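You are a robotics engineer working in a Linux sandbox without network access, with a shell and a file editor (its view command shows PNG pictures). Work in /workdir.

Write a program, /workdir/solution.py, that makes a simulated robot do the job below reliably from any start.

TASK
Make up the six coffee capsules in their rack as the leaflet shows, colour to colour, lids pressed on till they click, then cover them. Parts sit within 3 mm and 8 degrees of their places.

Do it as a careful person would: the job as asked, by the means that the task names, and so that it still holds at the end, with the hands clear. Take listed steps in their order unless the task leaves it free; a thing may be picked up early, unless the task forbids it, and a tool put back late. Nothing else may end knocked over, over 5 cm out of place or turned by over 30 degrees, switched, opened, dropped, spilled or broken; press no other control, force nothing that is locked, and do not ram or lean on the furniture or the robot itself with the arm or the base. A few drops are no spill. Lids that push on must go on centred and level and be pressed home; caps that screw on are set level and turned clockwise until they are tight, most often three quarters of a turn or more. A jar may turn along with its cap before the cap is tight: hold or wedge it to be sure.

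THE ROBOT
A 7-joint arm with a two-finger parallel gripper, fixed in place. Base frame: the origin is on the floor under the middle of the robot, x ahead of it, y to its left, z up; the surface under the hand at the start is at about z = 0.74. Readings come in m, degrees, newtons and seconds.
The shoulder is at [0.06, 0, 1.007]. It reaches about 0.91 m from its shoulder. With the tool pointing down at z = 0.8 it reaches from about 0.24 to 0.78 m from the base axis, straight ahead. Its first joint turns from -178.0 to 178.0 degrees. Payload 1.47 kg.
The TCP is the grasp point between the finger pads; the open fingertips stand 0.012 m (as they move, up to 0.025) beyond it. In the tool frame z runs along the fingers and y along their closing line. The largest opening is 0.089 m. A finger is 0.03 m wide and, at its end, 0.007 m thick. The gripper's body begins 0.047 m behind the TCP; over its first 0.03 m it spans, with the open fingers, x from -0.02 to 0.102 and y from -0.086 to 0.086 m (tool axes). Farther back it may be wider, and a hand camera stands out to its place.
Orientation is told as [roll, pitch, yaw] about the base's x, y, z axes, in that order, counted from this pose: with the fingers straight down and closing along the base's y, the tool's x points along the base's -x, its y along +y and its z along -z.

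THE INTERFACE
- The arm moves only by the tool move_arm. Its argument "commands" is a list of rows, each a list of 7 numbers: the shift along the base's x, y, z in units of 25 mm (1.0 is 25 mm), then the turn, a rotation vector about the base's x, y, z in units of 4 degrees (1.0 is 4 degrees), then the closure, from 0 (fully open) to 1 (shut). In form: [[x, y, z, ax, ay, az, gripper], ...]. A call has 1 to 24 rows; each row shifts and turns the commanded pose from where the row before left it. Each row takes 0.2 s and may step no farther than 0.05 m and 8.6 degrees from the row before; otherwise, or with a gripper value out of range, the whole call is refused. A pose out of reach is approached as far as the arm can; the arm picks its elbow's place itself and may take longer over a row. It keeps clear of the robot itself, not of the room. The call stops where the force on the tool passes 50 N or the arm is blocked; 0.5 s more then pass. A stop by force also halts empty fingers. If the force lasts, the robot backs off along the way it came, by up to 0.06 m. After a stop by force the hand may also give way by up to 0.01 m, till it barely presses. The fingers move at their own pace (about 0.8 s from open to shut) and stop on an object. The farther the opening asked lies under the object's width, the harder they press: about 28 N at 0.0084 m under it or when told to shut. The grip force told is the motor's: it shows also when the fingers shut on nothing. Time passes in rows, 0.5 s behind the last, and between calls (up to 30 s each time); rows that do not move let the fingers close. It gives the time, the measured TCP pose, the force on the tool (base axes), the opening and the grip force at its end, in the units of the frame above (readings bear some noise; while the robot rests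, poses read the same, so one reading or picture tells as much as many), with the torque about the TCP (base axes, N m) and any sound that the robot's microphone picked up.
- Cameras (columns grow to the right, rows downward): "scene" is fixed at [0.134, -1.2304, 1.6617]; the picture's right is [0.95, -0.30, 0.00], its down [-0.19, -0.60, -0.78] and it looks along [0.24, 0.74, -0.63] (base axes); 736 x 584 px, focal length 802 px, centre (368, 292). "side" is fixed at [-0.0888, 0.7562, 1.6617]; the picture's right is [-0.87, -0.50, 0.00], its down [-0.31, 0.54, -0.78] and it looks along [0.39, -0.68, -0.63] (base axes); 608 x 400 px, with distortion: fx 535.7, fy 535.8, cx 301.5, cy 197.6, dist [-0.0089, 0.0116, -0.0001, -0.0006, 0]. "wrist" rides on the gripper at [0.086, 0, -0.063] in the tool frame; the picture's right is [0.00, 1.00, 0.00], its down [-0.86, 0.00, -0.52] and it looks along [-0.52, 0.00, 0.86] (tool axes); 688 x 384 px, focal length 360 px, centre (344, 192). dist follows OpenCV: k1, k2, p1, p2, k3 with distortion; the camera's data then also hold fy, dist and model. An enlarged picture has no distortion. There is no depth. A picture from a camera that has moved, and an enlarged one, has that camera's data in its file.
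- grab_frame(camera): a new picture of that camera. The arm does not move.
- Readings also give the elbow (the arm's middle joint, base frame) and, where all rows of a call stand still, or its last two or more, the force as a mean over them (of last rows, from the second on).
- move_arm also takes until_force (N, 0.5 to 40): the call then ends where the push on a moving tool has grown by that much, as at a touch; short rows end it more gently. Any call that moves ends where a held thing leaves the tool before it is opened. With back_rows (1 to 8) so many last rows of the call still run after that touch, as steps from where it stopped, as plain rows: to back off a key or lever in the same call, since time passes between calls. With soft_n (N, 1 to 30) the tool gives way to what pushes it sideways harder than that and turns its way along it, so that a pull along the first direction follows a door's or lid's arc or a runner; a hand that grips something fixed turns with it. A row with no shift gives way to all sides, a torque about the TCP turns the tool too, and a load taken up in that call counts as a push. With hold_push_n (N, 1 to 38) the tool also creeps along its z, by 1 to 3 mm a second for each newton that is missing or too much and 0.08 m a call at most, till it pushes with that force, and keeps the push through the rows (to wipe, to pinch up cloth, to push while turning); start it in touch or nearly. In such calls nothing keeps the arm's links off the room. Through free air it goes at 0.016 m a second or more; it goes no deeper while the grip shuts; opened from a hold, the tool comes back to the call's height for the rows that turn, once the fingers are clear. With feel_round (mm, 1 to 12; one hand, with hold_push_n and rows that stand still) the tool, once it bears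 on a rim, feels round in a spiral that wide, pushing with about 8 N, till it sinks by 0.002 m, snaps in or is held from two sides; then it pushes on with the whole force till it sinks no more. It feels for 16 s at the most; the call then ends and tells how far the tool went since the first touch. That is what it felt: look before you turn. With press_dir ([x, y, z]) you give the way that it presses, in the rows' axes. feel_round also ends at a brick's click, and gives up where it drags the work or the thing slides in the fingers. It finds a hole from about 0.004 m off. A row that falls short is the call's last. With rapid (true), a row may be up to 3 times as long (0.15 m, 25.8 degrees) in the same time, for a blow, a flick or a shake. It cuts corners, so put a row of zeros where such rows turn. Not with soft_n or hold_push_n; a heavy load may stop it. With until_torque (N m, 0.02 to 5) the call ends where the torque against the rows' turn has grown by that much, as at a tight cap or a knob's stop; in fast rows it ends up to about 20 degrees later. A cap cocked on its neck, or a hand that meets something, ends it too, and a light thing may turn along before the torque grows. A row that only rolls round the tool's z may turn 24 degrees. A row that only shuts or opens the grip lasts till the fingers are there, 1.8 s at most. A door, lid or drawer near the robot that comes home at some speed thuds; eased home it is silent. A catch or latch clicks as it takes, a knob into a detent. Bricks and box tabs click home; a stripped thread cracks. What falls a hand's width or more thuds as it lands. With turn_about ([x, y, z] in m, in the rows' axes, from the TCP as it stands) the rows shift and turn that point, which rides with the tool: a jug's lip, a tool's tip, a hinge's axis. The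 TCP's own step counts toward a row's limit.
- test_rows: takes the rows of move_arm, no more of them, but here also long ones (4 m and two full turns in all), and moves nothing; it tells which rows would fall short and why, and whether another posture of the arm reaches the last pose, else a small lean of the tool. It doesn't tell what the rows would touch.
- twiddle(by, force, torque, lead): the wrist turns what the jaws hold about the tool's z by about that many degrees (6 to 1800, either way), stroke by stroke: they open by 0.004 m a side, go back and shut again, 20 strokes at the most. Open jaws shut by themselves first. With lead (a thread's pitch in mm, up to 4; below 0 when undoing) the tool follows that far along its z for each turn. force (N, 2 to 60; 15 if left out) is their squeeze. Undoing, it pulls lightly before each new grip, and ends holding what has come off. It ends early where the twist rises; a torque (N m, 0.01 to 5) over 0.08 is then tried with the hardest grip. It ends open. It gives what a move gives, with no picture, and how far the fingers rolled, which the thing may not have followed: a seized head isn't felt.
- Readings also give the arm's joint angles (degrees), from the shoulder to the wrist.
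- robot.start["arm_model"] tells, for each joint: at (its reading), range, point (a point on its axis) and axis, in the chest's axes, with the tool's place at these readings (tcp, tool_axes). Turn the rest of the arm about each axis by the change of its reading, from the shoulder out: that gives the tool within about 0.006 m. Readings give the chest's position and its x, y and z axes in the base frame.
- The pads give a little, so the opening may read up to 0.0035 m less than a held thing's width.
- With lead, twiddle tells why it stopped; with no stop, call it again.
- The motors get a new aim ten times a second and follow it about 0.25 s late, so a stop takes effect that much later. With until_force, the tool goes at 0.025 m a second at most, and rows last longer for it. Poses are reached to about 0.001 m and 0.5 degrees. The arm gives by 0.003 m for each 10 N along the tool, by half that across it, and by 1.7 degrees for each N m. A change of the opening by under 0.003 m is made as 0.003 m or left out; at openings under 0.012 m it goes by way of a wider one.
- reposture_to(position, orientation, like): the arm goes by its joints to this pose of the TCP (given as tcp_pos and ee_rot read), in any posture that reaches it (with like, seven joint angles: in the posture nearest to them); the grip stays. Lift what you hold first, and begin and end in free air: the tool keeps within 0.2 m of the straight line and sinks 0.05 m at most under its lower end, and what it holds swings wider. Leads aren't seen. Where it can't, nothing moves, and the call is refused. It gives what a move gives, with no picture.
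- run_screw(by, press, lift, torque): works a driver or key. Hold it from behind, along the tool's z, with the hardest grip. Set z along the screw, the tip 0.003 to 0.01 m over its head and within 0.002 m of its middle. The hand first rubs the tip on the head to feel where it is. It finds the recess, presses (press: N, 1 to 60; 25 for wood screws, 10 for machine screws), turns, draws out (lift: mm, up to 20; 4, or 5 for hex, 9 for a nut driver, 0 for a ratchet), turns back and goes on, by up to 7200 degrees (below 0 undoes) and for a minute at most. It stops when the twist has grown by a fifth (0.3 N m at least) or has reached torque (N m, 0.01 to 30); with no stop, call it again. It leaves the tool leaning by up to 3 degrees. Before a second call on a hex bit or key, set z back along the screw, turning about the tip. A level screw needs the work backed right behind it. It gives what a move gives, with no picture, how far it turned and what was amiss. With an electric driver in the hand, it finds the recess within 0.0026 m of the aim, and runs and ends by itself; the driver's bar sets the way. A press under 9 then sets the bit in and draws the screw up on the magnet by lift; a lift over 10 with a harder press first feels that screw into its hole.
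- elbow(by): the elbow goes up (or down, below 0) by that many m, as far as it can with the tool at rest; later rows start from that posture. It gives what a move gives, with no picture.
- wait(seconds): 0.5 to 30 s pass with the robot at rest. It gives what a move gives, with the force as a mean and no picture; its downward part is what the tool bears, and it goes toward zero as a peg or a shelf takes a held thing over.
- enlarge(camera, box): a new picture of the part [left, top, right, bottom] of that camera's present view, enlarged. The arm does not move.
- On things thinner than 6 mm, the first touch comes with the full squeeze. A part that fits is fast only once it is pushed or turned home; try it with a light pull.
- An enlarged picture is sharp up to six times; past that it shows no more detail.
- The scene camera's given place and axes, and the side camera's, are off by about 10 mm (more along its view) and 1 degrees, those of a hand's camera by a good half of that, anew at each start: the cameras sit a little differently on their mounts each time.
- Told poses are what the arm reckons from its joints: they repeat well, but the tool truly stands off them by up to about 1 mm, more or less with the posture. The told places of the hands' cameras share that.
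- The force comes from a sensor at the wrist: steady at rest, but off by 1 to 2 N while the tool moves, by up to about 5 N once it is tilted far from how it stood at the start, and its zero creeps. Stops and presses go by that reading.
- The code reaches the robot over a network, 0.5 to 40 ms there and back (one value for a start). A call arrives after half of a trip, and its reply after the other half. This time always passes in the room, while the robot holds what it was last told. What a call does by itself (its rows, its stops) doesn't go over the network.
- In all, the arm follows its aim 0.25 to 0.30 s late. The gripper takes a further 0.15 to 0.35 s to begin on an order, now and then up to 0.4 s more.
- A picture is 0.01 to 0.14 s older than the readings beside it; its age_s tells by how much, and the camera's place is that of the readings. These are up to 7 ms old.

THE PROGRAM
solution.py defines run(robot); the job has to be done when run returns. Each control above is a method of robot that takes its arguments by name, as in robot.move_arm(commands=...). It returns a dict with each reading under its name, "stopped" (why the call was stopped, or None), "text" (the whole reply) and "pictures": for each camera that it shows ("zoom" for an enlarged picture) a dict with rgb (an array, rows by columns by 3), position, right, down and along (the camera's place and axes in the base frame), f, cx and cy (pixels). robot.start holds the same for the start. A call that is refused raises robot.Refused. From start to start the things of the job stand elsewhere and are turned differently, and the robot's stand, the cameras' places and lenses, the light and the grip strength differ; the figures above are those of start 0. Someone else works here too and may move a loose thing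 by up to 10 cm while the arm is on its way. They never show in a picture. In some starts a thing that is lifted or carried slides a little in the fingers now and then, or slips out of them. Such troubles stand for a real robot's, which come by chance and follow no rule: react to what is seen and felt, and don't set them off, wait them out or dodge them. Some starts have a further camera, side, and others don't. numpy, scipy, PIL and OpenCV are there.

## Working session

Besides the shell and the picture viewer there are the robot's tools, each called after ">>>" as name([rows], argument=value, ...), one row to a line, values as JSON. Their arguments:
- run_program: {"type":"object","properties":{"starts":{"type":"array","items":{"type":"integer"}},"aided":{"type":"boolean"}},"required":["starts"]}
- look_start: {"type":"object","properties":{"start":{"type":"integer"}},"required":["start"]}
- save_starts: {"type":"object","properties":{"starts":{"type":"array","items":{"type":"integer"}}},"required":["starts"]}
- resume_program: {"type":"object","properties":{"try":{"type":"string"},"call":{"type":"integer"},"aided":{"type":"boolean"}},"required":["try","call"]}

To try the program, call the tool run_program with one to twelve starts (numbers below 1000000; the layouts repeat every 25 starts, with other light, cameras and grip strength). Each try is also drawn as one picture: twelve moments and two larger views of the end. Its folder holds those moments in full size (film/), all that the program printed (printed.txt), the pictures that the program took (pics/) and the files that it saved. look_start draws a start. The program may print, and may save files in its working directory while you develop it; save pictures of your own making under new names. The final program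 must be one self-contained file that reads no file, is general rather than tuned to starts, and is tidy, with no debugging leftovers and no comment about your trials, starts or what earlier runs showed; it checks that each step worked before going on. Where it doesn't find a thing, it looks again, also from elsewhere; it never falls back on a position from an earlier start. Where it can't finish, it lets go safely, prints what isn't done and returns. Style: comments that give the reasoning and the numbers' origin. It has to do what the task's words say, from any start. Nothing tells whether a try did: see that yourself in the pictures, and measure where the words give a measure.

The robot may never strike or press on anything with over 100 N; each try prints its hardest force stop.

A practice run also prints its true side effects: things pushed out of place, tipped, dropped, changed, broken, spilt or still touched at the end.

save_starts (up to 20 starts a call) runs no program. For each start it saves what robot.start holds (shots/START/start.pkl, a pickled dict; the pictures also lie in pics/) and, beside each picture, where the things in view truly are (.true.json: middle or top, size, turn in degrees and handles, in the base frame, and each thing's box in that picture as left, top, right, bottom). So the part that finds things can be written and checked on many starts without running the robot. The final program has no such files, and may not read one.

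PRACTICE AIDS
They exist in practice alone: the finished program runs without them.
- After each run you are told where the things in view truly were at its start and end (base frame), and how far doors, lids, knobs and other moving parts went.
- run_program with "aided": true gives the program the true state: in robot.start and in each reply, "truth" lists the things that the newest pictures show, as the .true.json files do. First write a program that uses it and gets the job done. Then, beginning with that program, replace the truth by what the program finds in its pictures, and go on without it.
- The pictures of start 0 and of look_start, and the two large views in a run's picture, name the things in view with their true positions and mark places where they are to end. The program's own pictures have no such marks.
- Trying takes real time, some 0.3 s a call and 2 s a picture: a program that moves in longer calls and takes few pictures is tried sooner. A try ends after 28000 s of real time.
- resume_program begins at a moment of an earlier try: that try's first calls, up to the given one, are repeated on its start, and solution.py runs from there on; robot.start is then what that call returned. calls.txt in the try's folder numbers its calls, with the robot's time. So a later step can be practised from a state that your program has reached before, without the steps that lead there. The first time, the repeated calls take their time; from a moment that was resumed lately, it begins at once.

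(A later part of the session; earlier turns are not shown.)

```bash
cd /workdir/dev && cat p1_head.py p2_vision.py p3_hand.py
```

```text
"""Make up six coffee capsules in their rack, then put the cover over them.

The order is the leaflet's: all cups, all pads, all lids, the cover. Everything
is found with the wrist camera, whose mount is first calibrated on the rack's
printed rings. Each part is looked at before it is taken, measured again in the
fingers above its place, set down by feel and checked afterwards.

Lengths are in metres, angles in degrees unless a name says otherwise.
"""
from dataclasses import dataclass, replace
from functools import cached_property
from itertools import chain, combinations, permutations

import cv2
import numpy as np
from scipy.ndimage import gaussian_filter1d, map_coordinates
from scipy.optimize import least_squares
from scipy.sparse import coo_matrix
from scipy.sparse.csgraph import dijkstra
from scipy.spatial import ConvexHull, cKDTree
from scipy.spatial.transform import Rotation

# ---------------------------------------------------------------------------
# The things of the job. Sizes are measured in calibrated close-up pictures.
# ---------------------------------------------------------------------------

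COLOURS = ("red", "gold", "teal")
NOMINAL_TABLE = 0.74            # from the robot's description; a touch refines it

# The rack's frame: origin in the middle of the metal block's top, y along the
# three colours, the labels toward -x.
HOLES = np.array([[x, y, 0.0] for y in (-0.066, 0.0, 0.066) for x in (-0.030, 0.030)])
HOLE_RADIUS, RING_RADIUS = 0.0185, 0.0251
BLOCK_HALF = (0.0575, 0.0955)
BLOCK_TOP = 0.0222              # above the table
HOLE_DEPTH = 0.012              # the holes end on the wooden base
BASE_X, BASE_HALF_Y = (-0.089, 0.069), 0.107

# The cover's frame: origin in the middle of its lower rim, y along its length.
COVER_HALF = (0.0623, 0.1003)
COVER_HEIGHT, KNOB_TOP = 0.0367, 0.058

# The leaflet's frame: origin in the middle of its foot, x away from the reader.
LEAFLET_HALF, LEAFLET_LENGTH, LEAFLET_SLOPE = 0.21, 0.30, np.radians(65)


@dataclass(frozen=True)
class Kind:
    """A part with a round body to grip. Its frame has the origin under its foot and z along its axis."""
    name: str
    radius: float
    body: tuple                 # the heights between which that body lies
    painted: tuple              # (radius, height) of the circles where its wall's colour is seen to end
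    disc: float                 # radius of the disc on its top, 0 for none
    solids: tuple               # (radius, low, high, surface) of cylinders that look like it
    tips: float                 # how far above its foot the fingertips end
    squeeze: float              # the opening asked lies so far under its width
    mouth: float                # the rim that it has to pass, above the rack's top
    seat: float                 # where its foot comes to rest, above the rack's top

    @property
    def width(self):
        return 2 * self.radius

    @property
    def middle(self):
        return UP * sum(self.body) / 2


# A cup sinks 12 mm into the rack, so the fingers stay above that. A pad has to
# enter its cup before the fingers meet the rim. A lid is held as low as can be.
# A squeeze of 4 mm is the gentlest that still holds, 9 mm the gripper's hardest.
CUP = Kind("cup", 0.0165, (0.0, 0.026), ((0.0164, 0.0005), (0.0161, 0.0255)), 0.0,
           ((0.0163, 0.0, 0.026, "paint"), (0.0145, 0.025, 0.0261, "hollow")),
           tips=0.015, squeeze=0.004, mouth=0.0, seat=-HOLE_DEPTH)
PAD = Kind("pad", 0.0125, (0.0, 0.019), ((0.0125, 0.0038), (0.0124, 0.0147)), 0.008,
           ((0.0125, 0.0038, 0.0147, "paint"), (0.0123, 0.002, 0.017, "paper"),
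            (0.011, 0.0, 0.019, "paper"), (0.008, -0.0001, 0.0191, "paint")),
           tips=0.011, squeeze=0.004, mouth=0.014, seat=-0.0087)
LID = Kind("lid", 0.020, (0.0, 0.010), ((0.020, 0.0002), (0.0195, 0.0098)), 0.0112,
           ((0.020, 0.0, 0.010, "paint"), (0.0112, 0.009, 0.0101, "foil")),
           tips=0.002, squeeze=0.004, mouth=0.014, seat=0.0092)
COVER = Kind("cover", 0.012, (COVER_HEIGHT, KNOB_TOP), ((0.0118, 0.0435), (0.0118, 0.0565)), 0.0,
             ((0.012, 0.0425, KNOB_TOP, "paint"),),
             tips=COVER_HEIGHT + 0.004, squeeze=0.009, mouth=0.0, seat=-HOLE_DEPTH)

UP = np.array([0.0, 0.0, 1.0])
SHOULDER = np.array([0.06, 0.0, 1.007])


def turn(axis, degrees):
    return cv2.Rodrigues(np.eye(3)["xyz".index(axis)] * np.radians(degrees))[0]


def heading(vector):
    return float(np.degrees(np.arctan2(vector[1], vector[0])))


def azimuth(point):
    return heading(point - SHOULDER)


def distance(one, other):
    """How far apart points are, seen from above."""
    return np.linalg.norm((one - other)[..., :2], axis=-1)


def wrap(degrees, period=360.0):
    return (degrees + period / 2) % period - period / 2


def ramp(values, low, high):
    return np.clip((values - low) / (high - low), 0.0, 1.0)


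def circle(count):
    """Level unit vectors, evenly spread."""
    angles = (np.arange(count) + 0.5) * 2 * np.pi / count
    return np.column_stack([np.cos(angles), np.sin(angles), np.zeros(count)])


def lattice(*axes):
    return np.stack(np.meshgrid(*axes, indexing="ij"), -1).reshape(-1, len(axes))


def outside(*excesses):
    """The distance from a solid, given how far points lie beyond each pair of its faces."""
    excess = np.stack(excesses, -1)
    return np.linalg.norm(excess.clip(0), axis=-1) + excess.max(-1).clip(max=0)


def from_box(points, low, high):
    return outside(*np.maximum(np.subtract(low, points), points - high).T)


def from_cylinder(points, radius, height):
    return outside(np.hypot(points[:, 0], points[:, 1]) - radius, np.abs(points[:, 2] - height / 2) - height / 2)


@dataclass(frozen=True, eq=False)
class Pose:
    """A frame: its origin, and its axes as columns."""
    origin: np.ndarray
    axes: np.ndarray

    @staticmethod
    def level(x, y, z, yaw=0.0):
        return Pose(np.array([x, y, z], float), turn("z", yaw))

    @property
    def yaw(self):
        return heading(self.axes[:, 0])

    @property
    def tilt(self):
        return float(np.degrees(np.arccos(np.clip(self.axes[2, 2], -1, 1))))

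    def out(self, points):
        """From this frame to the one it stands in."""
        return np.asarray(points) @ self.axes.T + self.origin

    def into(self, points):
        return (np.asarray(points) - self.origin) @ self.axes

    def __matmul__(self, inner):
        return Pose(self.out(inner.origin), self.axes @ inner.axes)

    def inverse(self):
        return Pose(self.into(np.zeros(3)), self.axes.T)

    def nudged(self, change):
        """Shifted and turned (radians) along its own axes."""
        return self @ Pose(np.asarray(change[:3]), cv2.Rodrigues(np.array(change[3:6], float))[0])


# ---------------------------------------------------------------------------
# Pictures
# ---------------------------------------------------------------------------

BEIGE = np.array([172.0, 157.0, 124.0])     # the table top, until its tint is measured
SHADES = (*COLOURS, "wood", "pale", "dark")


class View:
    """A wrist picture with the camera's corrected pose and its colour maps.

    Colours are judged as log ratios against the table top, which takes out the
    exposure and the colour cast. In (warm, yellow) the paints lie at about red
    (0.85, -0.1), gold (0.2, 0.6), teal (-0.7, -0.25); the knob at (0.16, 0.2);
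    paper, metal and the clear cover between (-0.03, -0.05) and (-0.06, -0.15).
    """

    def __init__(self, picture, mount, tint, fingertip=None):
        self.picture = picture  #DBG
        told = np.column_stack([picture["right"], picture["down"], picture["along"]])
        self.told = Pose(np.array(picture["position"], float), Rotation.from_matrix(told).as_matrix())
        self.camera = self.told.nudged(mount)
        self.rgb = np.asarray(picture["rgb"], np.float32)
        self.tint = np.asarray(tint, np.float32)
        self.focal = picture["f"]
        self.centre = np.array([picture["cx"], picture["cy"]])
        self.size = np.array(self.rgb.shape[1::-1])
        self.finger_row = self.size[1] if fingertip is None else self.project(fingertip)[1]

    def project(self, points, camera=None):
        local = (camera or self.camera).into(points)
        return local[..., :2] / np.maximum(local[..., 2:], 1e-3) * self.focal + self.centre

    def rays(self, pixels):
        local = np.concatenate([(pixels - self.centre) / self.focal, np.ones_like(pixels[..., :1])], -1)
        return local @ self.camera.axes.T

    def on_plane(self, pixel, z):
        """Where a pixel's ray meets the level plane at z; None if it never does."""
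        ray = self.rays(pixel)
        return self.camera.origin + ray * (z - self.camera.origin[2]) / ray[2] if ray[2] < -0.1 else None

    def contains(self, pixels, margin=1.0):
        return ((pixels > margin) & (pixels < self.size - margin)).all(-1)

    def shows(self, point, radius):
        """Whether a ball lies whole in the picture, above the fingers."""
        pixel, size = self.project(point), radius * self.pixels_per_metre(point)
        return self.contains(pixel, size) and pixel[1] + size < self.finger_row

    def pixels_per_metre(self, point):
        return self.focal / max(self.camera.into(point)[2], 0.02)

    @staticmethod
    def sample(image, pixels):
        if image.ndim == 3:
            return np.stack([View.sample(image[..., k], pixels) for k in range(3)], -1)
        return map_coordinates(image, [pixels[..., 1] - 0.5, pixels[..., 0] - 0.5], order=1, mode="nearest")

    def read(self, image, points):
        return self.sample(image, self.project(points))

    def tones(self, blur):
        """Warmth, yellowness and lightness, all zero on the bare table."""
        # The offset of 5 % keeps the grain of dark pixels from looking coloured.
        logs = np.log(cv2.GaussianBlur(self.rgb, (0, 0), blur) / self.tint + 0.05)
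        warm, yellow, light = logs[..., 0] - logs[..., 1], logs[..., 1] - logs[..., 2], logs[..., 1]
        table = (np.hypot(warm, yellow) < 0.04) & (light > -0.5)
        return warm, yellow, light - (np.median(light[table]) if table.mean() > 0.02 else 0.0)

    @cached_property
    def maps(self):
        """For each paint and material, from 0 to 1, how surely a pixel shows it."""
        warm, yellow, _ = self.tones(0.5)
        maps = {"red": ramp(warm - np.maximum(yellow, 0), 0.22, 0.42),
                "gold": ramp(yellow - 0.4 * np.abs(warm), 0.19, 0.35),
                "teal": ramp(-warm - 0.3 * np.abs(yellow), 0.12, 0.28)}
        plain = np.clip(1 - sum(maps.values()), 0, 1)
        # The tints of the pale materials need more smoothing.
        warm, yellow, light = self.tones(1.2)
        wood = plain * ramp(np.hypot(warm - 0.18, yellow - 0.22), 0.16, 0.08) * ramp(light, -1.2, -0.9)
        lit = ramp(light, -1.3, -0.9)
        grey = ramp(-(warm + yellow), 0.03, 0.08) * ramp(warm, -0.25, -0.15)
        return {**maps, "wood": wood, "pale": (plain - wood) * lit, "dark": (plain - wood) * (1 - lit),
                "table": ramp(np.hypot(warm, yellow), 0.06, 0.03) * ramp(light, -0.5, -0.3),
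                "clear": grey * ramp(light, -0.9, -0.7),
                "paper": grey * ramp(light, -0.25, -0.05)}


# ---------------------------------------------------------------------------
# Fitting outlines to edges
# ---------------------------------------------------------------------------

@dataclass
class Outline:
    """Points of a thing's frame at which a map should fall from 1 to 0."""
    points: np.ndarray
    tangents: np.ndarray
    inner: np.ndarray           # for each point, one on the side where the map is 1

    @staticmethod
    def join(pieces):
        return Outline(*(np.vstack([np.broadcast_to(piece[k], piece[0].shape) for piece in pieces])
                         for k in range(3)))

    def only(self, keep):
        return Outline(self.points[keep], self.tangents[keep], self.inner[keep])

    def moved(self, pose):
        return Outline(pose.out(self.points), self.tangents @ pose.axes.T, pose.out(self.inner))

    def in_picture(self, view, pose):
        """Its pixels, and the unit normals there that point away from the inner side."""
        pixels = view.project(pose.out(self.points))
        along = view.project(pose.out(self.points + 1e-4 * self.tangents)) - pixels
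        normals = along[:, ::-1] * [1, -1] / np.linalg.norm(along, axis=1, keepdims=True).clip(1e-9)
        side = ((pixels - view.project(pose.out(self.inner))) * normals).sum(1)
        return pixels, normals * np.where(side < 0, -1.0, 1.0)[:, None]


def find_edges(view, image, pose, outline, reach):
    """Search across an outline for its edges: (points, edge pixels, normals).

    The map picks the right edge; the plain colour step beside it gives its place
    to a fraction of a pixel, free of the map's thresholds.
    """
    pixels, normals = outline.in_picture(view, pose)
    span = max(reach * view.pixels_per_metre(pose.origin), 2.0) + 2.0
    steps = np.arange(-span, span + 0.01, 0.5)
    lines = pixels[:, None] + normals[:, None] * steps[:, None]
    fall = -gaussian_filter1d(view.sample(image, lines), 2.0, axis=1, order=1, mode="nearest")
    best = (fall * (1 - 0.5 * (steps / span) ** 2))[:, 4:-4].argmax(1) + 4
    rows = np.arange(len(best))
    found = (fall[rows, best] > 0.06) & view.contains(lines[rows, best], 2.5)

    colours = view.sample(view.rgb, lines)
    step = colours[rows, best - 4] - colours[rows, best + 4]
    slope = -gaussian_filter1d((colours * step[:, None]).sum(-1), 1.4, axis=1, order=1, mode="nearest")
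    peak = np.where(np.abs(np.arange(len(steps)) - best[:, None]) <= 3, slope, -np.inf).argmax(1)
    left, middle, right = (slope[rows, peak + k] for k in (-1, 0, 1))
    shift = np.clip(0.5 * (left - right) / np.minimum(left - 2 * middle + right, -1e-6), -1, 1)
    edges = pixels + normals * (steps[peak] + 0.5 * shift)[:, None]
    return outline.points[found], edges[found], normals[found]


def fit_pose(views, pose, outlines, slack, reaches):
    """Move a pose until its outlines lie on the pictures' edges.

    outlines(view, pose) lists (map, Outline) pairs. slack tells how far the pose
    may be off along and about (radians) its own axes; zero holds that freedom.
    reaches are the search widths, coarse to fine. Gives the pose and the share
    of the outline that ended within a pixel of an edge.
    """
    slack = np.asarray(slack, float)
    basis = np.diag(slack)[slack > 0]
    first, state, share = pose, np.zeros(len(basis)), 0.0
    for reach in reaches:
        sought = [(view, *pair) for view in views for pair in outlines(view, pose)]
        found = [(view, *find_edges(view, image, pose, outline, reach)) for view, image, outline in sought]

        def misses(trial):
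            moved = first.nudged(trial @ basis)
            return np.concatenate([((view.project(moved.out(points)) - edges) * normals).sum(1)
                                   for view, points, edges, normals in found])
< truncated lines 340-470 >
....astype(np.uint8))
    for area, centre in zip(stats[1:, cv2.CC_STAT_AREA], centres[1:] + 0.5):
        point = view.on_plane(centre, z)
        if point is not None and area >= 12 and least < area / view.pixels_per_metre(point) ** 2 < most:
            yield centre


def find_parts(view, table, wanted):
    """The cups, pads and lids that stand upright on the table, at the points that wanted() allows."""
    guesses = []
    for colour in COLOURS:
        # From half a pad's disc up to two lids.
        for centre in patches(view, view.maps[colour], table + 0.012, 6e-5, 3e-3):
            if not wanted(view.on_plane(centre, table + 0.012)):
                continue
            # A pad's patch is either its disc or its band.
            for kind, z in ((CUP, 0.014), (LID, 0.006), (PAD, 0.019), (PAD, 0.0)):
                part = Part(kind, colour, Pose.level(*view.on_plane(centre, table + z)[:2], table))
                part.pose, _ = fit_pose([view], part.pose, part.outlines, (0.01, 0.01, 0, 0, 0, 0),
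                                        (0.007, 0.003, 0.0015))
                part.score = contrast(view, part.pose, part.outlines(view, part.pose))
                guesses.append(part)
    found = []
    for part in sorted(guesses, key=lambda part: -part.score):
        if part.score > 0.55 and all(distance(part.middle, other.middle) > SAME_SPOT for other in found):
            found.append(part)
    return found


def find_cover(view, floor):
    """The cover that rests at the height floor, by its wooden knob and its outline; None if it is not seen."""
    def clearness(pose, offset):
        walls = cover_outline(pose.into(view.camera.origin), sure=False)
        return contrast(view, pose, [(view.maps["clear"], walls)], offset)

    found = []
    for centre in patches(view, view.maps["wood"], floor + KNOB_TOP, 2e-4, 1.2e-3):
        knob = view.on_plane(centre, floor + KNOB_TOP - 0.008)
        guesses = [Pose.level(*knob[:2], floor, yaw) for yaw in range(0, 180, 5)]
        cover = Part(COVER, "wood", max(guesses, key=lambda pose: clearness(pose, 0.012)))
        cover.pose, _ = fit_pose([view], cover.pose, cover.outlines, (0.005, 0.005, 0, 0, 0, 0.1), (0.01, 0.005, 0.002))
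        # Reflections in its top hide part of the outline, so half the contrast counts as full.
        cover.score = min(2 * clearness(cover.pose, 0.003), 1.0)
        found.append(cover)
    return max((cover for cover in found if cover.score > 0.55), key=lambda cover: cover.score, default=None)


# ---------------------------------------------------------------------------
# The rack and the leaflet
# ---------------------------------------------------------------------------

def ring_outlines(rows, filled):
    """The outer edges of the six rings; if filled, less what capsules would hide."""
    def outlines(view, pose):
        eye, out, pairs = pose.into(view.camera.origin), circle(36), []
        for index, hole in enumerate(HOLES):
            ring = Outline.join([(hole + out * RING_RADIUS, np.cross(UP, out), hole)])
            if filled:
                sight = ring.points + (eye - ring.points) * np.array([0.006, 0.012, 0.018])[:, None, None] / eye[2]
                gaps = np.linalg.norm((sight[:, :, None] - HOLES)[..., :2], axis=-1)
                ring = ring.only(gaps.min((0, 2)) > LID.radius + 0.003)
            pairs.append((view.maps[rows[index // 2]], ring))
        return pairs
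    return outlines


def find_rack(view, top, orders, filled=False):
    """The best rack in a picture: (score, pose, colours of the rows).

    Any two patches of one colour that lie a hole's pitch apart may be a row.
    """
    best = (0.0, None, None)
    for colour in COLOURS:
        spots = [view.on_plane(centre, top) for centre in patches(view, view.maps[colour], top, 4e-4, 3e-3)]
        for one, other in combinations(spots, 2):
            middle, across = (one + other) / 2, other - one
            if abs(np.linalg.norm(across) - 2 * HOLES[1, 0]) > 0.009:
                continue
            row = Pose.level(*middle, heading(across * np.sign(across @ (middle - SHOULDER))))
            for rows in orders:
                outlines = ring_outlines(rows, filled)
                pose = row @ Pose.level(0, -HOLES[2 * rows.index(colour), 1], 0)
                pose, _ = fit_pose([view], pose, outlines, (0.01, 0.01, 0.01, 0, 0, 0.1), (0.008, 0.004, 0.002))
                best = max(best, (contrast(view, pose, outlines(view, pose)), pose, rows), key=lambda found: found[0])
    return best


def calibrate(pictures, tint, top, rows):
    """The camera's mount error and the rack's pose, from pictures all round it.

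    The rack stands still while the hand turns, so one correction of the mount
    has to bring the rings of all pictures to the same place. The block's top,
    known from a touch, fixes the camera's place along the tool.
    """
    sightings = []
    for picture in pictures:
        view = View(picture, np.zeros(6), tint)
        score, pose, _ = find_rack(view, top, [rows])
        if score > 0.35:
            outlines = ring_outlines(rows, False)
            pose, _ = fit_pose([view], pose, outlines, (0.01, 0.01, 0.01, 0.03, 0.03, 0.03), (0.003, 0.0015))
            found = [find_edges(view, image, pose, ring, 0.001) for image, ring in outlines(view, pose)]
            sightings.append((view, pose, *(np.vstack(column) for column in zip(*found))))
    if len(sightings) < 4:
        return None

    def misses(state):
        rack, mount = Pose.level(state[0], state[1], top, state[2]), state[3:]
        pixels = [((view.project(rack.out(points), view.told.nudged(mount)) - edges) * normals).sum(1)
                  for view, _, points, edges, normals in sightings]
        # The mount is told to be off by some 6 mm and 0.6 degrees.
        return np.concatenate([*pixels, mount[:3] / 0.006, mount[3:] / 0.01])

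    first = sightings[0][1]
    fit = least_squares(misses, [*first.origin[:2], first.yaw, *np.zeros(6)], loss="soft_l1", f_scale=0.5,
                        x_scale=[1e-3, 1e-3, 0.3, 1e-3, 1e-3, 1e-3, 3e-3, 3e-3, 3e-3])
    CAL.append((len(sightings), np.median(np.abs(fit.fun))))  #DBG
    if np.median(np.abs(fit.fun)) > 1.5:
        return None
    return fit.x[3:], Pose.level(fit.x[0], fit.x[1], top, fit.x[2])


def table_tint(picture):
    """The commonest of a picture's beige colours."""
    rgb = cv2.blur(np.asarray(picture["rgb"], np.float32), (5, 5))[::4, ::4].reshape(-1, 3) + 1.0
    ratios = -np.diff(np.log(rgb / BEIGE))
    beige = (np.abs(ratios) < 0.15).all(1) & (rgb[:, 1] > 0.6 * BEIGE[1])
    if beige.mean() < 0.05:
        return BEIGE
    counts, *bounds = np.histogram2d(*ratios[beige].T, bins=15, range=[(-0.15, 0.15)] * 2)
    peak = np.unravel_index(cv2.blur(counts, (2, 2)).argmax(), counts.shape)
    near = np.linalg.norm(ratios - [bounds[k][peak[k]] for k in (0, 1)], axis=1) < 0.04
    return np.median(rgb[beige & near], axis=0)


def leaflet_outlines(view, pose):
    """Its foot and the lower half of its sides."""
    rising, sideways = np.array([np.cos(LEAFLET_SLOPE), 0, np.sin(LEAFLET_SLOPE)]), np.array([0.0, 1.0, 0.0])
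    foot = np.linspace(-0.95, 0.95, 30)[:, None] * LEAFLET_HALF * sideways
    spine = np.linspace(0.02, 0.5, 15)[:, None] * LEAFLET_LENGTH * rising
    sides = [(spine + side * LEAFLET_HALF * sideways, rising, spine) for side in (-1, 1)]
    return [(1 - view.maps["table"], Outline.join([(foot, sideways, foot + 0.02 * rising), *sides]))]


def find_leaflet(views, table, around):
    """The leaflet's pose, or None. Its foot is the one long line with table before and paper behind."""
    cell = 0.005
    steps = np.arange(-150, 151) * cell
    ground = lattice(around[0] + steps, around[1] + steps, [table])
    votes, seen = np.zeros(len(ground)), np.zeros(len(ground))
    for view in views:
        pixels = view.project(ground)
        paper, bare = (view.sample(view.maps[name], pixels) * view.contains(pixels) for name in ("paper", "table"))
        votes += paper - bare
        seen += paper + bare
    plan = (votes / (seen + 0.5)).reshape(len(steps), -1).astype(np.float32)
    patch = lattice(steps[95:-95], steps[95:-95], [0.0])
    best = (0.0, None)
    for yaw in azimuth(around) + np.arange(-90, 91, 2):
        behind, aside, _ = Pose.level(0, 0, 0, yaw).into(patch).T
        inside = (behind > 0) & (behind < 0.04) & (np.abs(aside) < LEAFLET_HALF)
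        border = (np.abs(behind - 0.005) < 0.035) & (np.abs(aside) < LEAFLET_HALF + 0.04) & ~inside
        kernel = (inside / inside.sum() - border / border.sum()).reshape(len(steps) - 190, -1) / 2
        match = cv2.filter2D(plan, -1, kernel, borderType=cv2.BORDER_CONSTANT)
        best = max(best, (match.max(), Pose.level(*ground[match.argmax()], yaw)), key=lambda found: found[0])
    CAL.append(best[0])  #DBG
    if best[0] < 0.4:
        return None
    return fit_pose(views, best[1], leaflet_outlines, (0.01, 0.01, 0, 0, 0, 0.05), (0.015, 0.008, 0.004))[0]


CAL = []  #DBG
# ---------------------------------------------------------------------------
# The hand
# ---------------------------------------------------------------------------

WIDEST = 0.0889
FINGERS_DOWN = np.diag([-1.0, 1.0, -1.0])
LEANS = range(-30, 61, 10)      # beyond these the camera or the wrist comes down on the table
TRAVEL_HEIGHT = 0.068           # the lowest point on a journey clears the knob, the tallest loose thing


class Trouble(Exception):
    """A step did not work out; the message says what was seen or felt."""


def finger_reach(gap):
    """How far the fingertips stand beyond the TCP, from touches at these openings."""
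    return float(np.interp(gap, [0.0, 0.025, 0.033, 0.040, 0.049, 0.058, 0.071, 0.089],
                           [0.025, 0.0255, 0.0253, 0.0244, 0.0232, 0.022, 0.019, 0.013]))


def hand_points(gap):
    """Points on the hand's outside, in the tool frame."""
    tip, half, width = finger_reach(gap), gap / 2, np.linspace(-0.015, 0.015, 5)
    sides = np.array([-1.0, 1.0])
    return np.vstack([
        lattice(width, np.outer(sides, [half, half + 0.007]).ravel(), [tip + 0.001, tip - 0.008]),
        lattice(width, sides * (half + 0.016), [tip - 0.015, tip - 0.028]),
        lattice(width[::2], sides * (half + 0.030), [-0.012]),                  # the linkage
        lattice(width[::2], sides * (half + 0.045), [-0.025, -0.05]),
        lattice([-0.02, 0.02], np.linspace(-0.07, 0.07, 5), [-0.05, -0.08]),    # the body
        lattice([0.05, 0.075, 0.105], sides * 0.018, [-0.047, -0.08]),          # the camera
        lattice([-0.055], sides * 0.04, [-0.09, -0.14]),                        # the box at its back
        *(circle(8) * 0.055 - UP * back for back in (0.12, 0.19, 0.26))])       # the wrist


@dataclass(frozen=True, eq=False)
class Stance:
    """A pose of the tool whose closing line is level.

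    A lean above zero swings the fingers toward the camera's side.
    """
    point: np.ndarray
    yaw: float
    lean: float = 0.0

    @staticmethod
    def of(pose):
        yaw = heading(pose.axes[:, 1]) - 90
        along = turn("z", -yaw) @ pose.axes[:, 2]
        return Stance(pose.origin, yaw, float(np.degrees(np.arctan2(-along[0], -along[2]))))

    @staticmethod
    def from_polar(bearing, radius, z, swing, lean=0.0):
        return Stance(Pose.level(*SHOULDER[:2], z, bearing).out([radius, 0, 0]), bearing + swing, lean)

    @property
    def polar(self):
        """The same round the shoulder. At a swing of 180 the camera is outermost and the last joint at 0."""
        bearing = azimuth(self.point)
        return np.array([bearing, distance(self.point, SHOULDER), self.point[2], (self.yaw - bearing) % 360, self.lean])

    @cached_property
    def pose(self):
        return Pose(self.point, turn("z", self.yaw) @ turn("y", self.lean) @ FINGERS_DOWN)

    @property
    def reachable(self):
        """By the arm model, the wrist bends 0.247 behind the TCP, 0.076 off its axis, within 0.645 of the shoulder."""
        x, y, z = self.pose.into(SHOULDER)
        _, radius, _, swing, _ = self.polar
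        return np.hypot(np.hypot(x, y) - 0.076, z + 0.247) < 0.636 and radius > 0.185 and 30 <= swing <= 330

    def is_near(self, other, apart=0.002, degrees=1.0):
        turned = np.hypot(wrap(self.yaw - other.yaw), self.lean - other.lean)
        return np.linalg.norm(self.point - other.point) < apart and turned < degrees

    def shifted(self, by):
        return replace(self, point=self.point + by)

    def backed(self, by):
        return self.shifted(-by * self.pose.axes[:, 2])

    def way_to(self, goal, stride):
        """Stances in even steps round the shoulder: clear of the robot and of the wrist's stop."""
        change = goal.polar - self.polar
        arc = np.radians(change[0]) * max(self.polar[1], goal.polar[1])
        # A row may turn by 8.6 degrees.
        count = max(np.linalg.norm([arc, *change[1:3]]) / stride, np.hypot(change[0] + change[3], change[4]) / 8.0)
        return [Stance.from_polar(*(self.polar + change * share))
                for share in np.linspace(0, 1, int(count) + 2)[1:]]


def pinch(part, yaw, lean, aside):
    """The stance that holds a standing part, that far aside from the middle of the fingers."""
    kind, tips = part.kind, part.kind.tips
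    if lean:
        # Leaning fingers dip with one corner, so they take it near that corner, 2 mm above what is below.
        aside = -0.009 * min(lean / 20, 1)
        tips = kind.body[0] + 0.002 + (0.015 + aside) * np.sin(np.radians(lean))
    stance = Stance(part.pose.out(UP * tips), yaw, lean)
    return stance.shifted(-stance.pose.axes @ [aside, 0, finger_reach(kind.width)])


def clasp(part, yaw, lean, aside, overlap):
    """The stance in which the fingers reach that far over the flanks of a part, however it lies."""
    stance = Stance(part.middle, yaw, lean)
    flank = np.ptp(part.kind.body) / 2 * abs(stance.pose.axes[:, 2] @ part.pose.axes[:, 2])
    return stance.shifted(-stance.pose.axes @ [aside, 0, finger_reach(part.kind.width) + flank - overlap])


def righting_lean(kind, held):
    """The lean at which a part, held as it is, comes upright. A pad may stand on either end."""
    axis = held.axes[:, 2]
    lean = float(np.degrees(np.arctan2(axis[0], -axis[2])))
    # Of the ways round, the one nearest to the middle of the leans that the hand can take.
    middle = (LEANS[0] + LEANS[-1]) / 2
    return middle + wrap(lean - middle, 180 if kind is PAD else 360)


def tilt_left(kind, held):
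    """How far from upright a part, held as it is, stays at the best lean."""
    lean = righting_lean(kind, held)
    return max(LEANS[0] - lean, lean - LEANS[-1], 0.0)


def upright(load, foot, yaw):
    """The stance in which a held part stands upright with its foot at that point."""
    stance = Stance(foot, yaw, righting_lean(load.kind, load.pose))
    return stance.shifted(-stance.pose.axes @ load.pose.origin)
```

```bash
cd /workdir/dev && sed -n 155,300p p2_vision.py
```

```text
    basis = np.diag(slack)[slack > 0]
    first, state, share = pose, np.zeros(len(basis)), 0.0
    for reach in reaches:
        sought = [(view, *pair) for view in views for pair in outlines(view, pose)]
        found = [(view, *find_edges(view, image, pose, outline, reach)) for view, image, outline in sought]

        def misses(trial):
            moved = first.nudged(trial @ basis)
            return np.concatenate([((view.project(moved.out(points)) - edges) * normals).sum(1)
                                   for view, points, edges, normals in found])

        if len(misses(state)) < 8:
            return pose, 0.0
        # Gauss-Newton; an edge counts for less the farther off it is.
        tolerated = max(0.25 * reach * np.median([view.pixels_per_metre(pose.origin) for view in views]), 0.6)
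        for _ in range(4):
            miss = misses(state)
            slopes = np.column_stack([(misses(state + 0.01 * unit) - miss) / 0.01 for unit in np.eye(len(state))])
            weighted = slopes.T / (1 + (miss / tolerated) ** 2)
            state = state - np.linalg.solve(weighted @ slopes + np.eye(len(state)), weighted @ miss + state)
        pose = first.nudged(state @ basis)
        visible = sum(view.contains(view.project(pose.out(outline.points))).sum() for view, _, outline in sought)
        share = (np.abs(misses(state)) < 1.0).sum() / max(visible, 1)
    return pose, share


def contrast(view, pose, pairs, offset=0.0015):
    """How fully the maps are 1 just inside the outlines and 0 just outside: 1 at best."""
    steps = []
    for image, outline in pairs:
        pixels, normals = outline.in_picture(view, pose)
        across = normals * max(offset * view.pixels_per_metre(pose.origin), 1.5)
        step = view.sample(image, pixels - across) - view.sample(image, pixels + across)
        steps.append(step * view.contains(pixels))
    return float(np.concatenate(steps).mean())


def round_outline(kind, eye):
    """The edges of a part's colour, as seen from the point eye of its frame."""
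    out = circle(40)
    round_about = np.cross(UP, out)
    wall_seen = out @ eye > kind.radius
    (_, low), (_, high) = kind.painted
    pieces = []
    for (radius, z), end_seen in zip(kind.painted, (eye[2] < low, eye[2] > high)):
        rim = out * radius + UP * z
        if kind is PAD:         # a band between plain ends
            keep = out @ eye > kind.radius + 0.25 * np.hypot(*eye[:2])
            pieces.append((rim[keep], round_about[keep], out[keep] * kind.radius + UP * (low + high) / 2))
        else:                   # painted all over, so only the silhouette shows
            keep = wall_seen != end_seen
            pieces.append((rim[keep], round_about[keep], kind.middle))
    away = np.hypot(*eye[:2])
    if away > 0.4 * abs(eye[2] - low):
        grazing = np.degrees(np.arccos(min(kind.radius / away, 1.0)))
        heights = np.arange(low + 0.002, high - 0.001, 0.004)[:, None]
        for side in (-1, 1):
            flank = turn("z", heading(eye) + side * grazing)[:, 0] * kind.painted[1][0]
            pieces.append((flank + UP * heights, UP, UP * heights))
    top = UP * kind.body[1]
    if kind.disc and eye[2] > top[2] + 0.25 * away:
        pieces.append((out * kind.disc + top, round_about, out * kind.disc * (0.5 if kind is PAD else 1.5) + top))
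    return Outline.join(pieces)


def cover_outline(eye, sure):
    """The cover's silhouette: a wall's upper edge, or its lower one where its outside shows.

    A wall seen from outside is so clear that its edge is not a sure one.
    """
    pieces = []
    for axis in (0, 1):
        across, along = np.eye(3)[axis], np.eye(3)[1 - axis]
        length = COVER_HALF[1 - axis] - 0.006
        for side in (-1, 1):
            wall_seen = side * eye[axis] > COVER_HALF[axis]
            if not (sure and wall_seen):
                level = UP * (0.0 if wall_seen else COVER_HEIGHT)
                edge = side * COVER_HALF[axis] * across + np.arange(-length, length, 0.008)[:, None] * along
                pieces.append((edge + level, along, level))
    return Outline.join(pieces)


# ---------------------------------------------------------------------------
# Parts, and finding those that stand on the table
# ---------------------------------------------------------------------------

SAME_SPOT = 0.022               # two parts on the table cannot be nearer than a pad's width


@dataclass(eq=False)
class Part:
    kind: Kind
    colour: str                 # "wood" for the cover, by its knob
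    pose: Pose
    score: float = 1.0          # how well it matched the picture
    standing: bool = True       # upright on the table, ready to be taken to its place

    def __str__(self):
        return "cover" if self.kind is COVER else f"{self.colour} {self.kind.name}"

    @property
    def sort(self):
        return self.kind, self.colour

    @property
    def middle(self):
        return self.pose.out(self.kind.middle)

    @property
    def hull(self):
        """Points on its outside, in its own frame."""
        if self.kind is not COVER:
            return np.vstack([circle(12) * self.kind.radius + UP * z for z in self.kind.body])
        # Where the cover is known by its knob alone, it may be turned any way.
        corner = circle(24) * np.hypot(*COVER_HALF)
        rim = np.clip(corner * 2, [*np.negative(COVER_HALF), 0], [*COVER_HALF, 0]) if self.standing else corner
        return np.vstack([rim, rim + UP * COVER_HEIGHT])

    def gaps(self, points):
        """How far these points are from it."""
        local = self.pose.into(points)
        gaps = from_cylinder(local, self.kind.radius, self.kind.body[1])
        if self.kind is COVER:
            return np.minimum(gaps, from_box(local, self.hull.min(0), self.hull.max(0)))
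        return gaps

    def outlines(self, view, pose):
        eye = pose.into(view.camera.origin)
        pairs = [(view.maps[self.colour], round_outline(self.kind, eye))]
        return pairs + [(view.maps["clear"], cover_outline(eye, sure=True))] if self.kind is COVER else pairs

    def is_gone_from(self, view):
        """Whether a picture shows its spot, but none of its colour there."""
        wall = self.pose.out(circle(12) * 0.7 * self.kind.radius + self.kind.middle)
        return view.shows(self.middle, self.kind.radius) and view.read(view.maps[self.colour], wall).mean() < 0.1


def patches(view, image, z, least, most):
    """The centre pixels of a map's patches whose area on the plane z is within limits (m^2)."""
    _, _, stats, centres = cv2.connectedComponentsWithStats((image > 0.5).astype(np.uint8))
    for area, centre in zip(stats[1:, cv2.CC_STAT_AREA], centres[1:] + 0.5):
        point = view.on_plane(centre, z)
        if point is not None and area >= 12 and least < area / view.pixels_per_metre(point) ** 2 < most:
            yield centre
```

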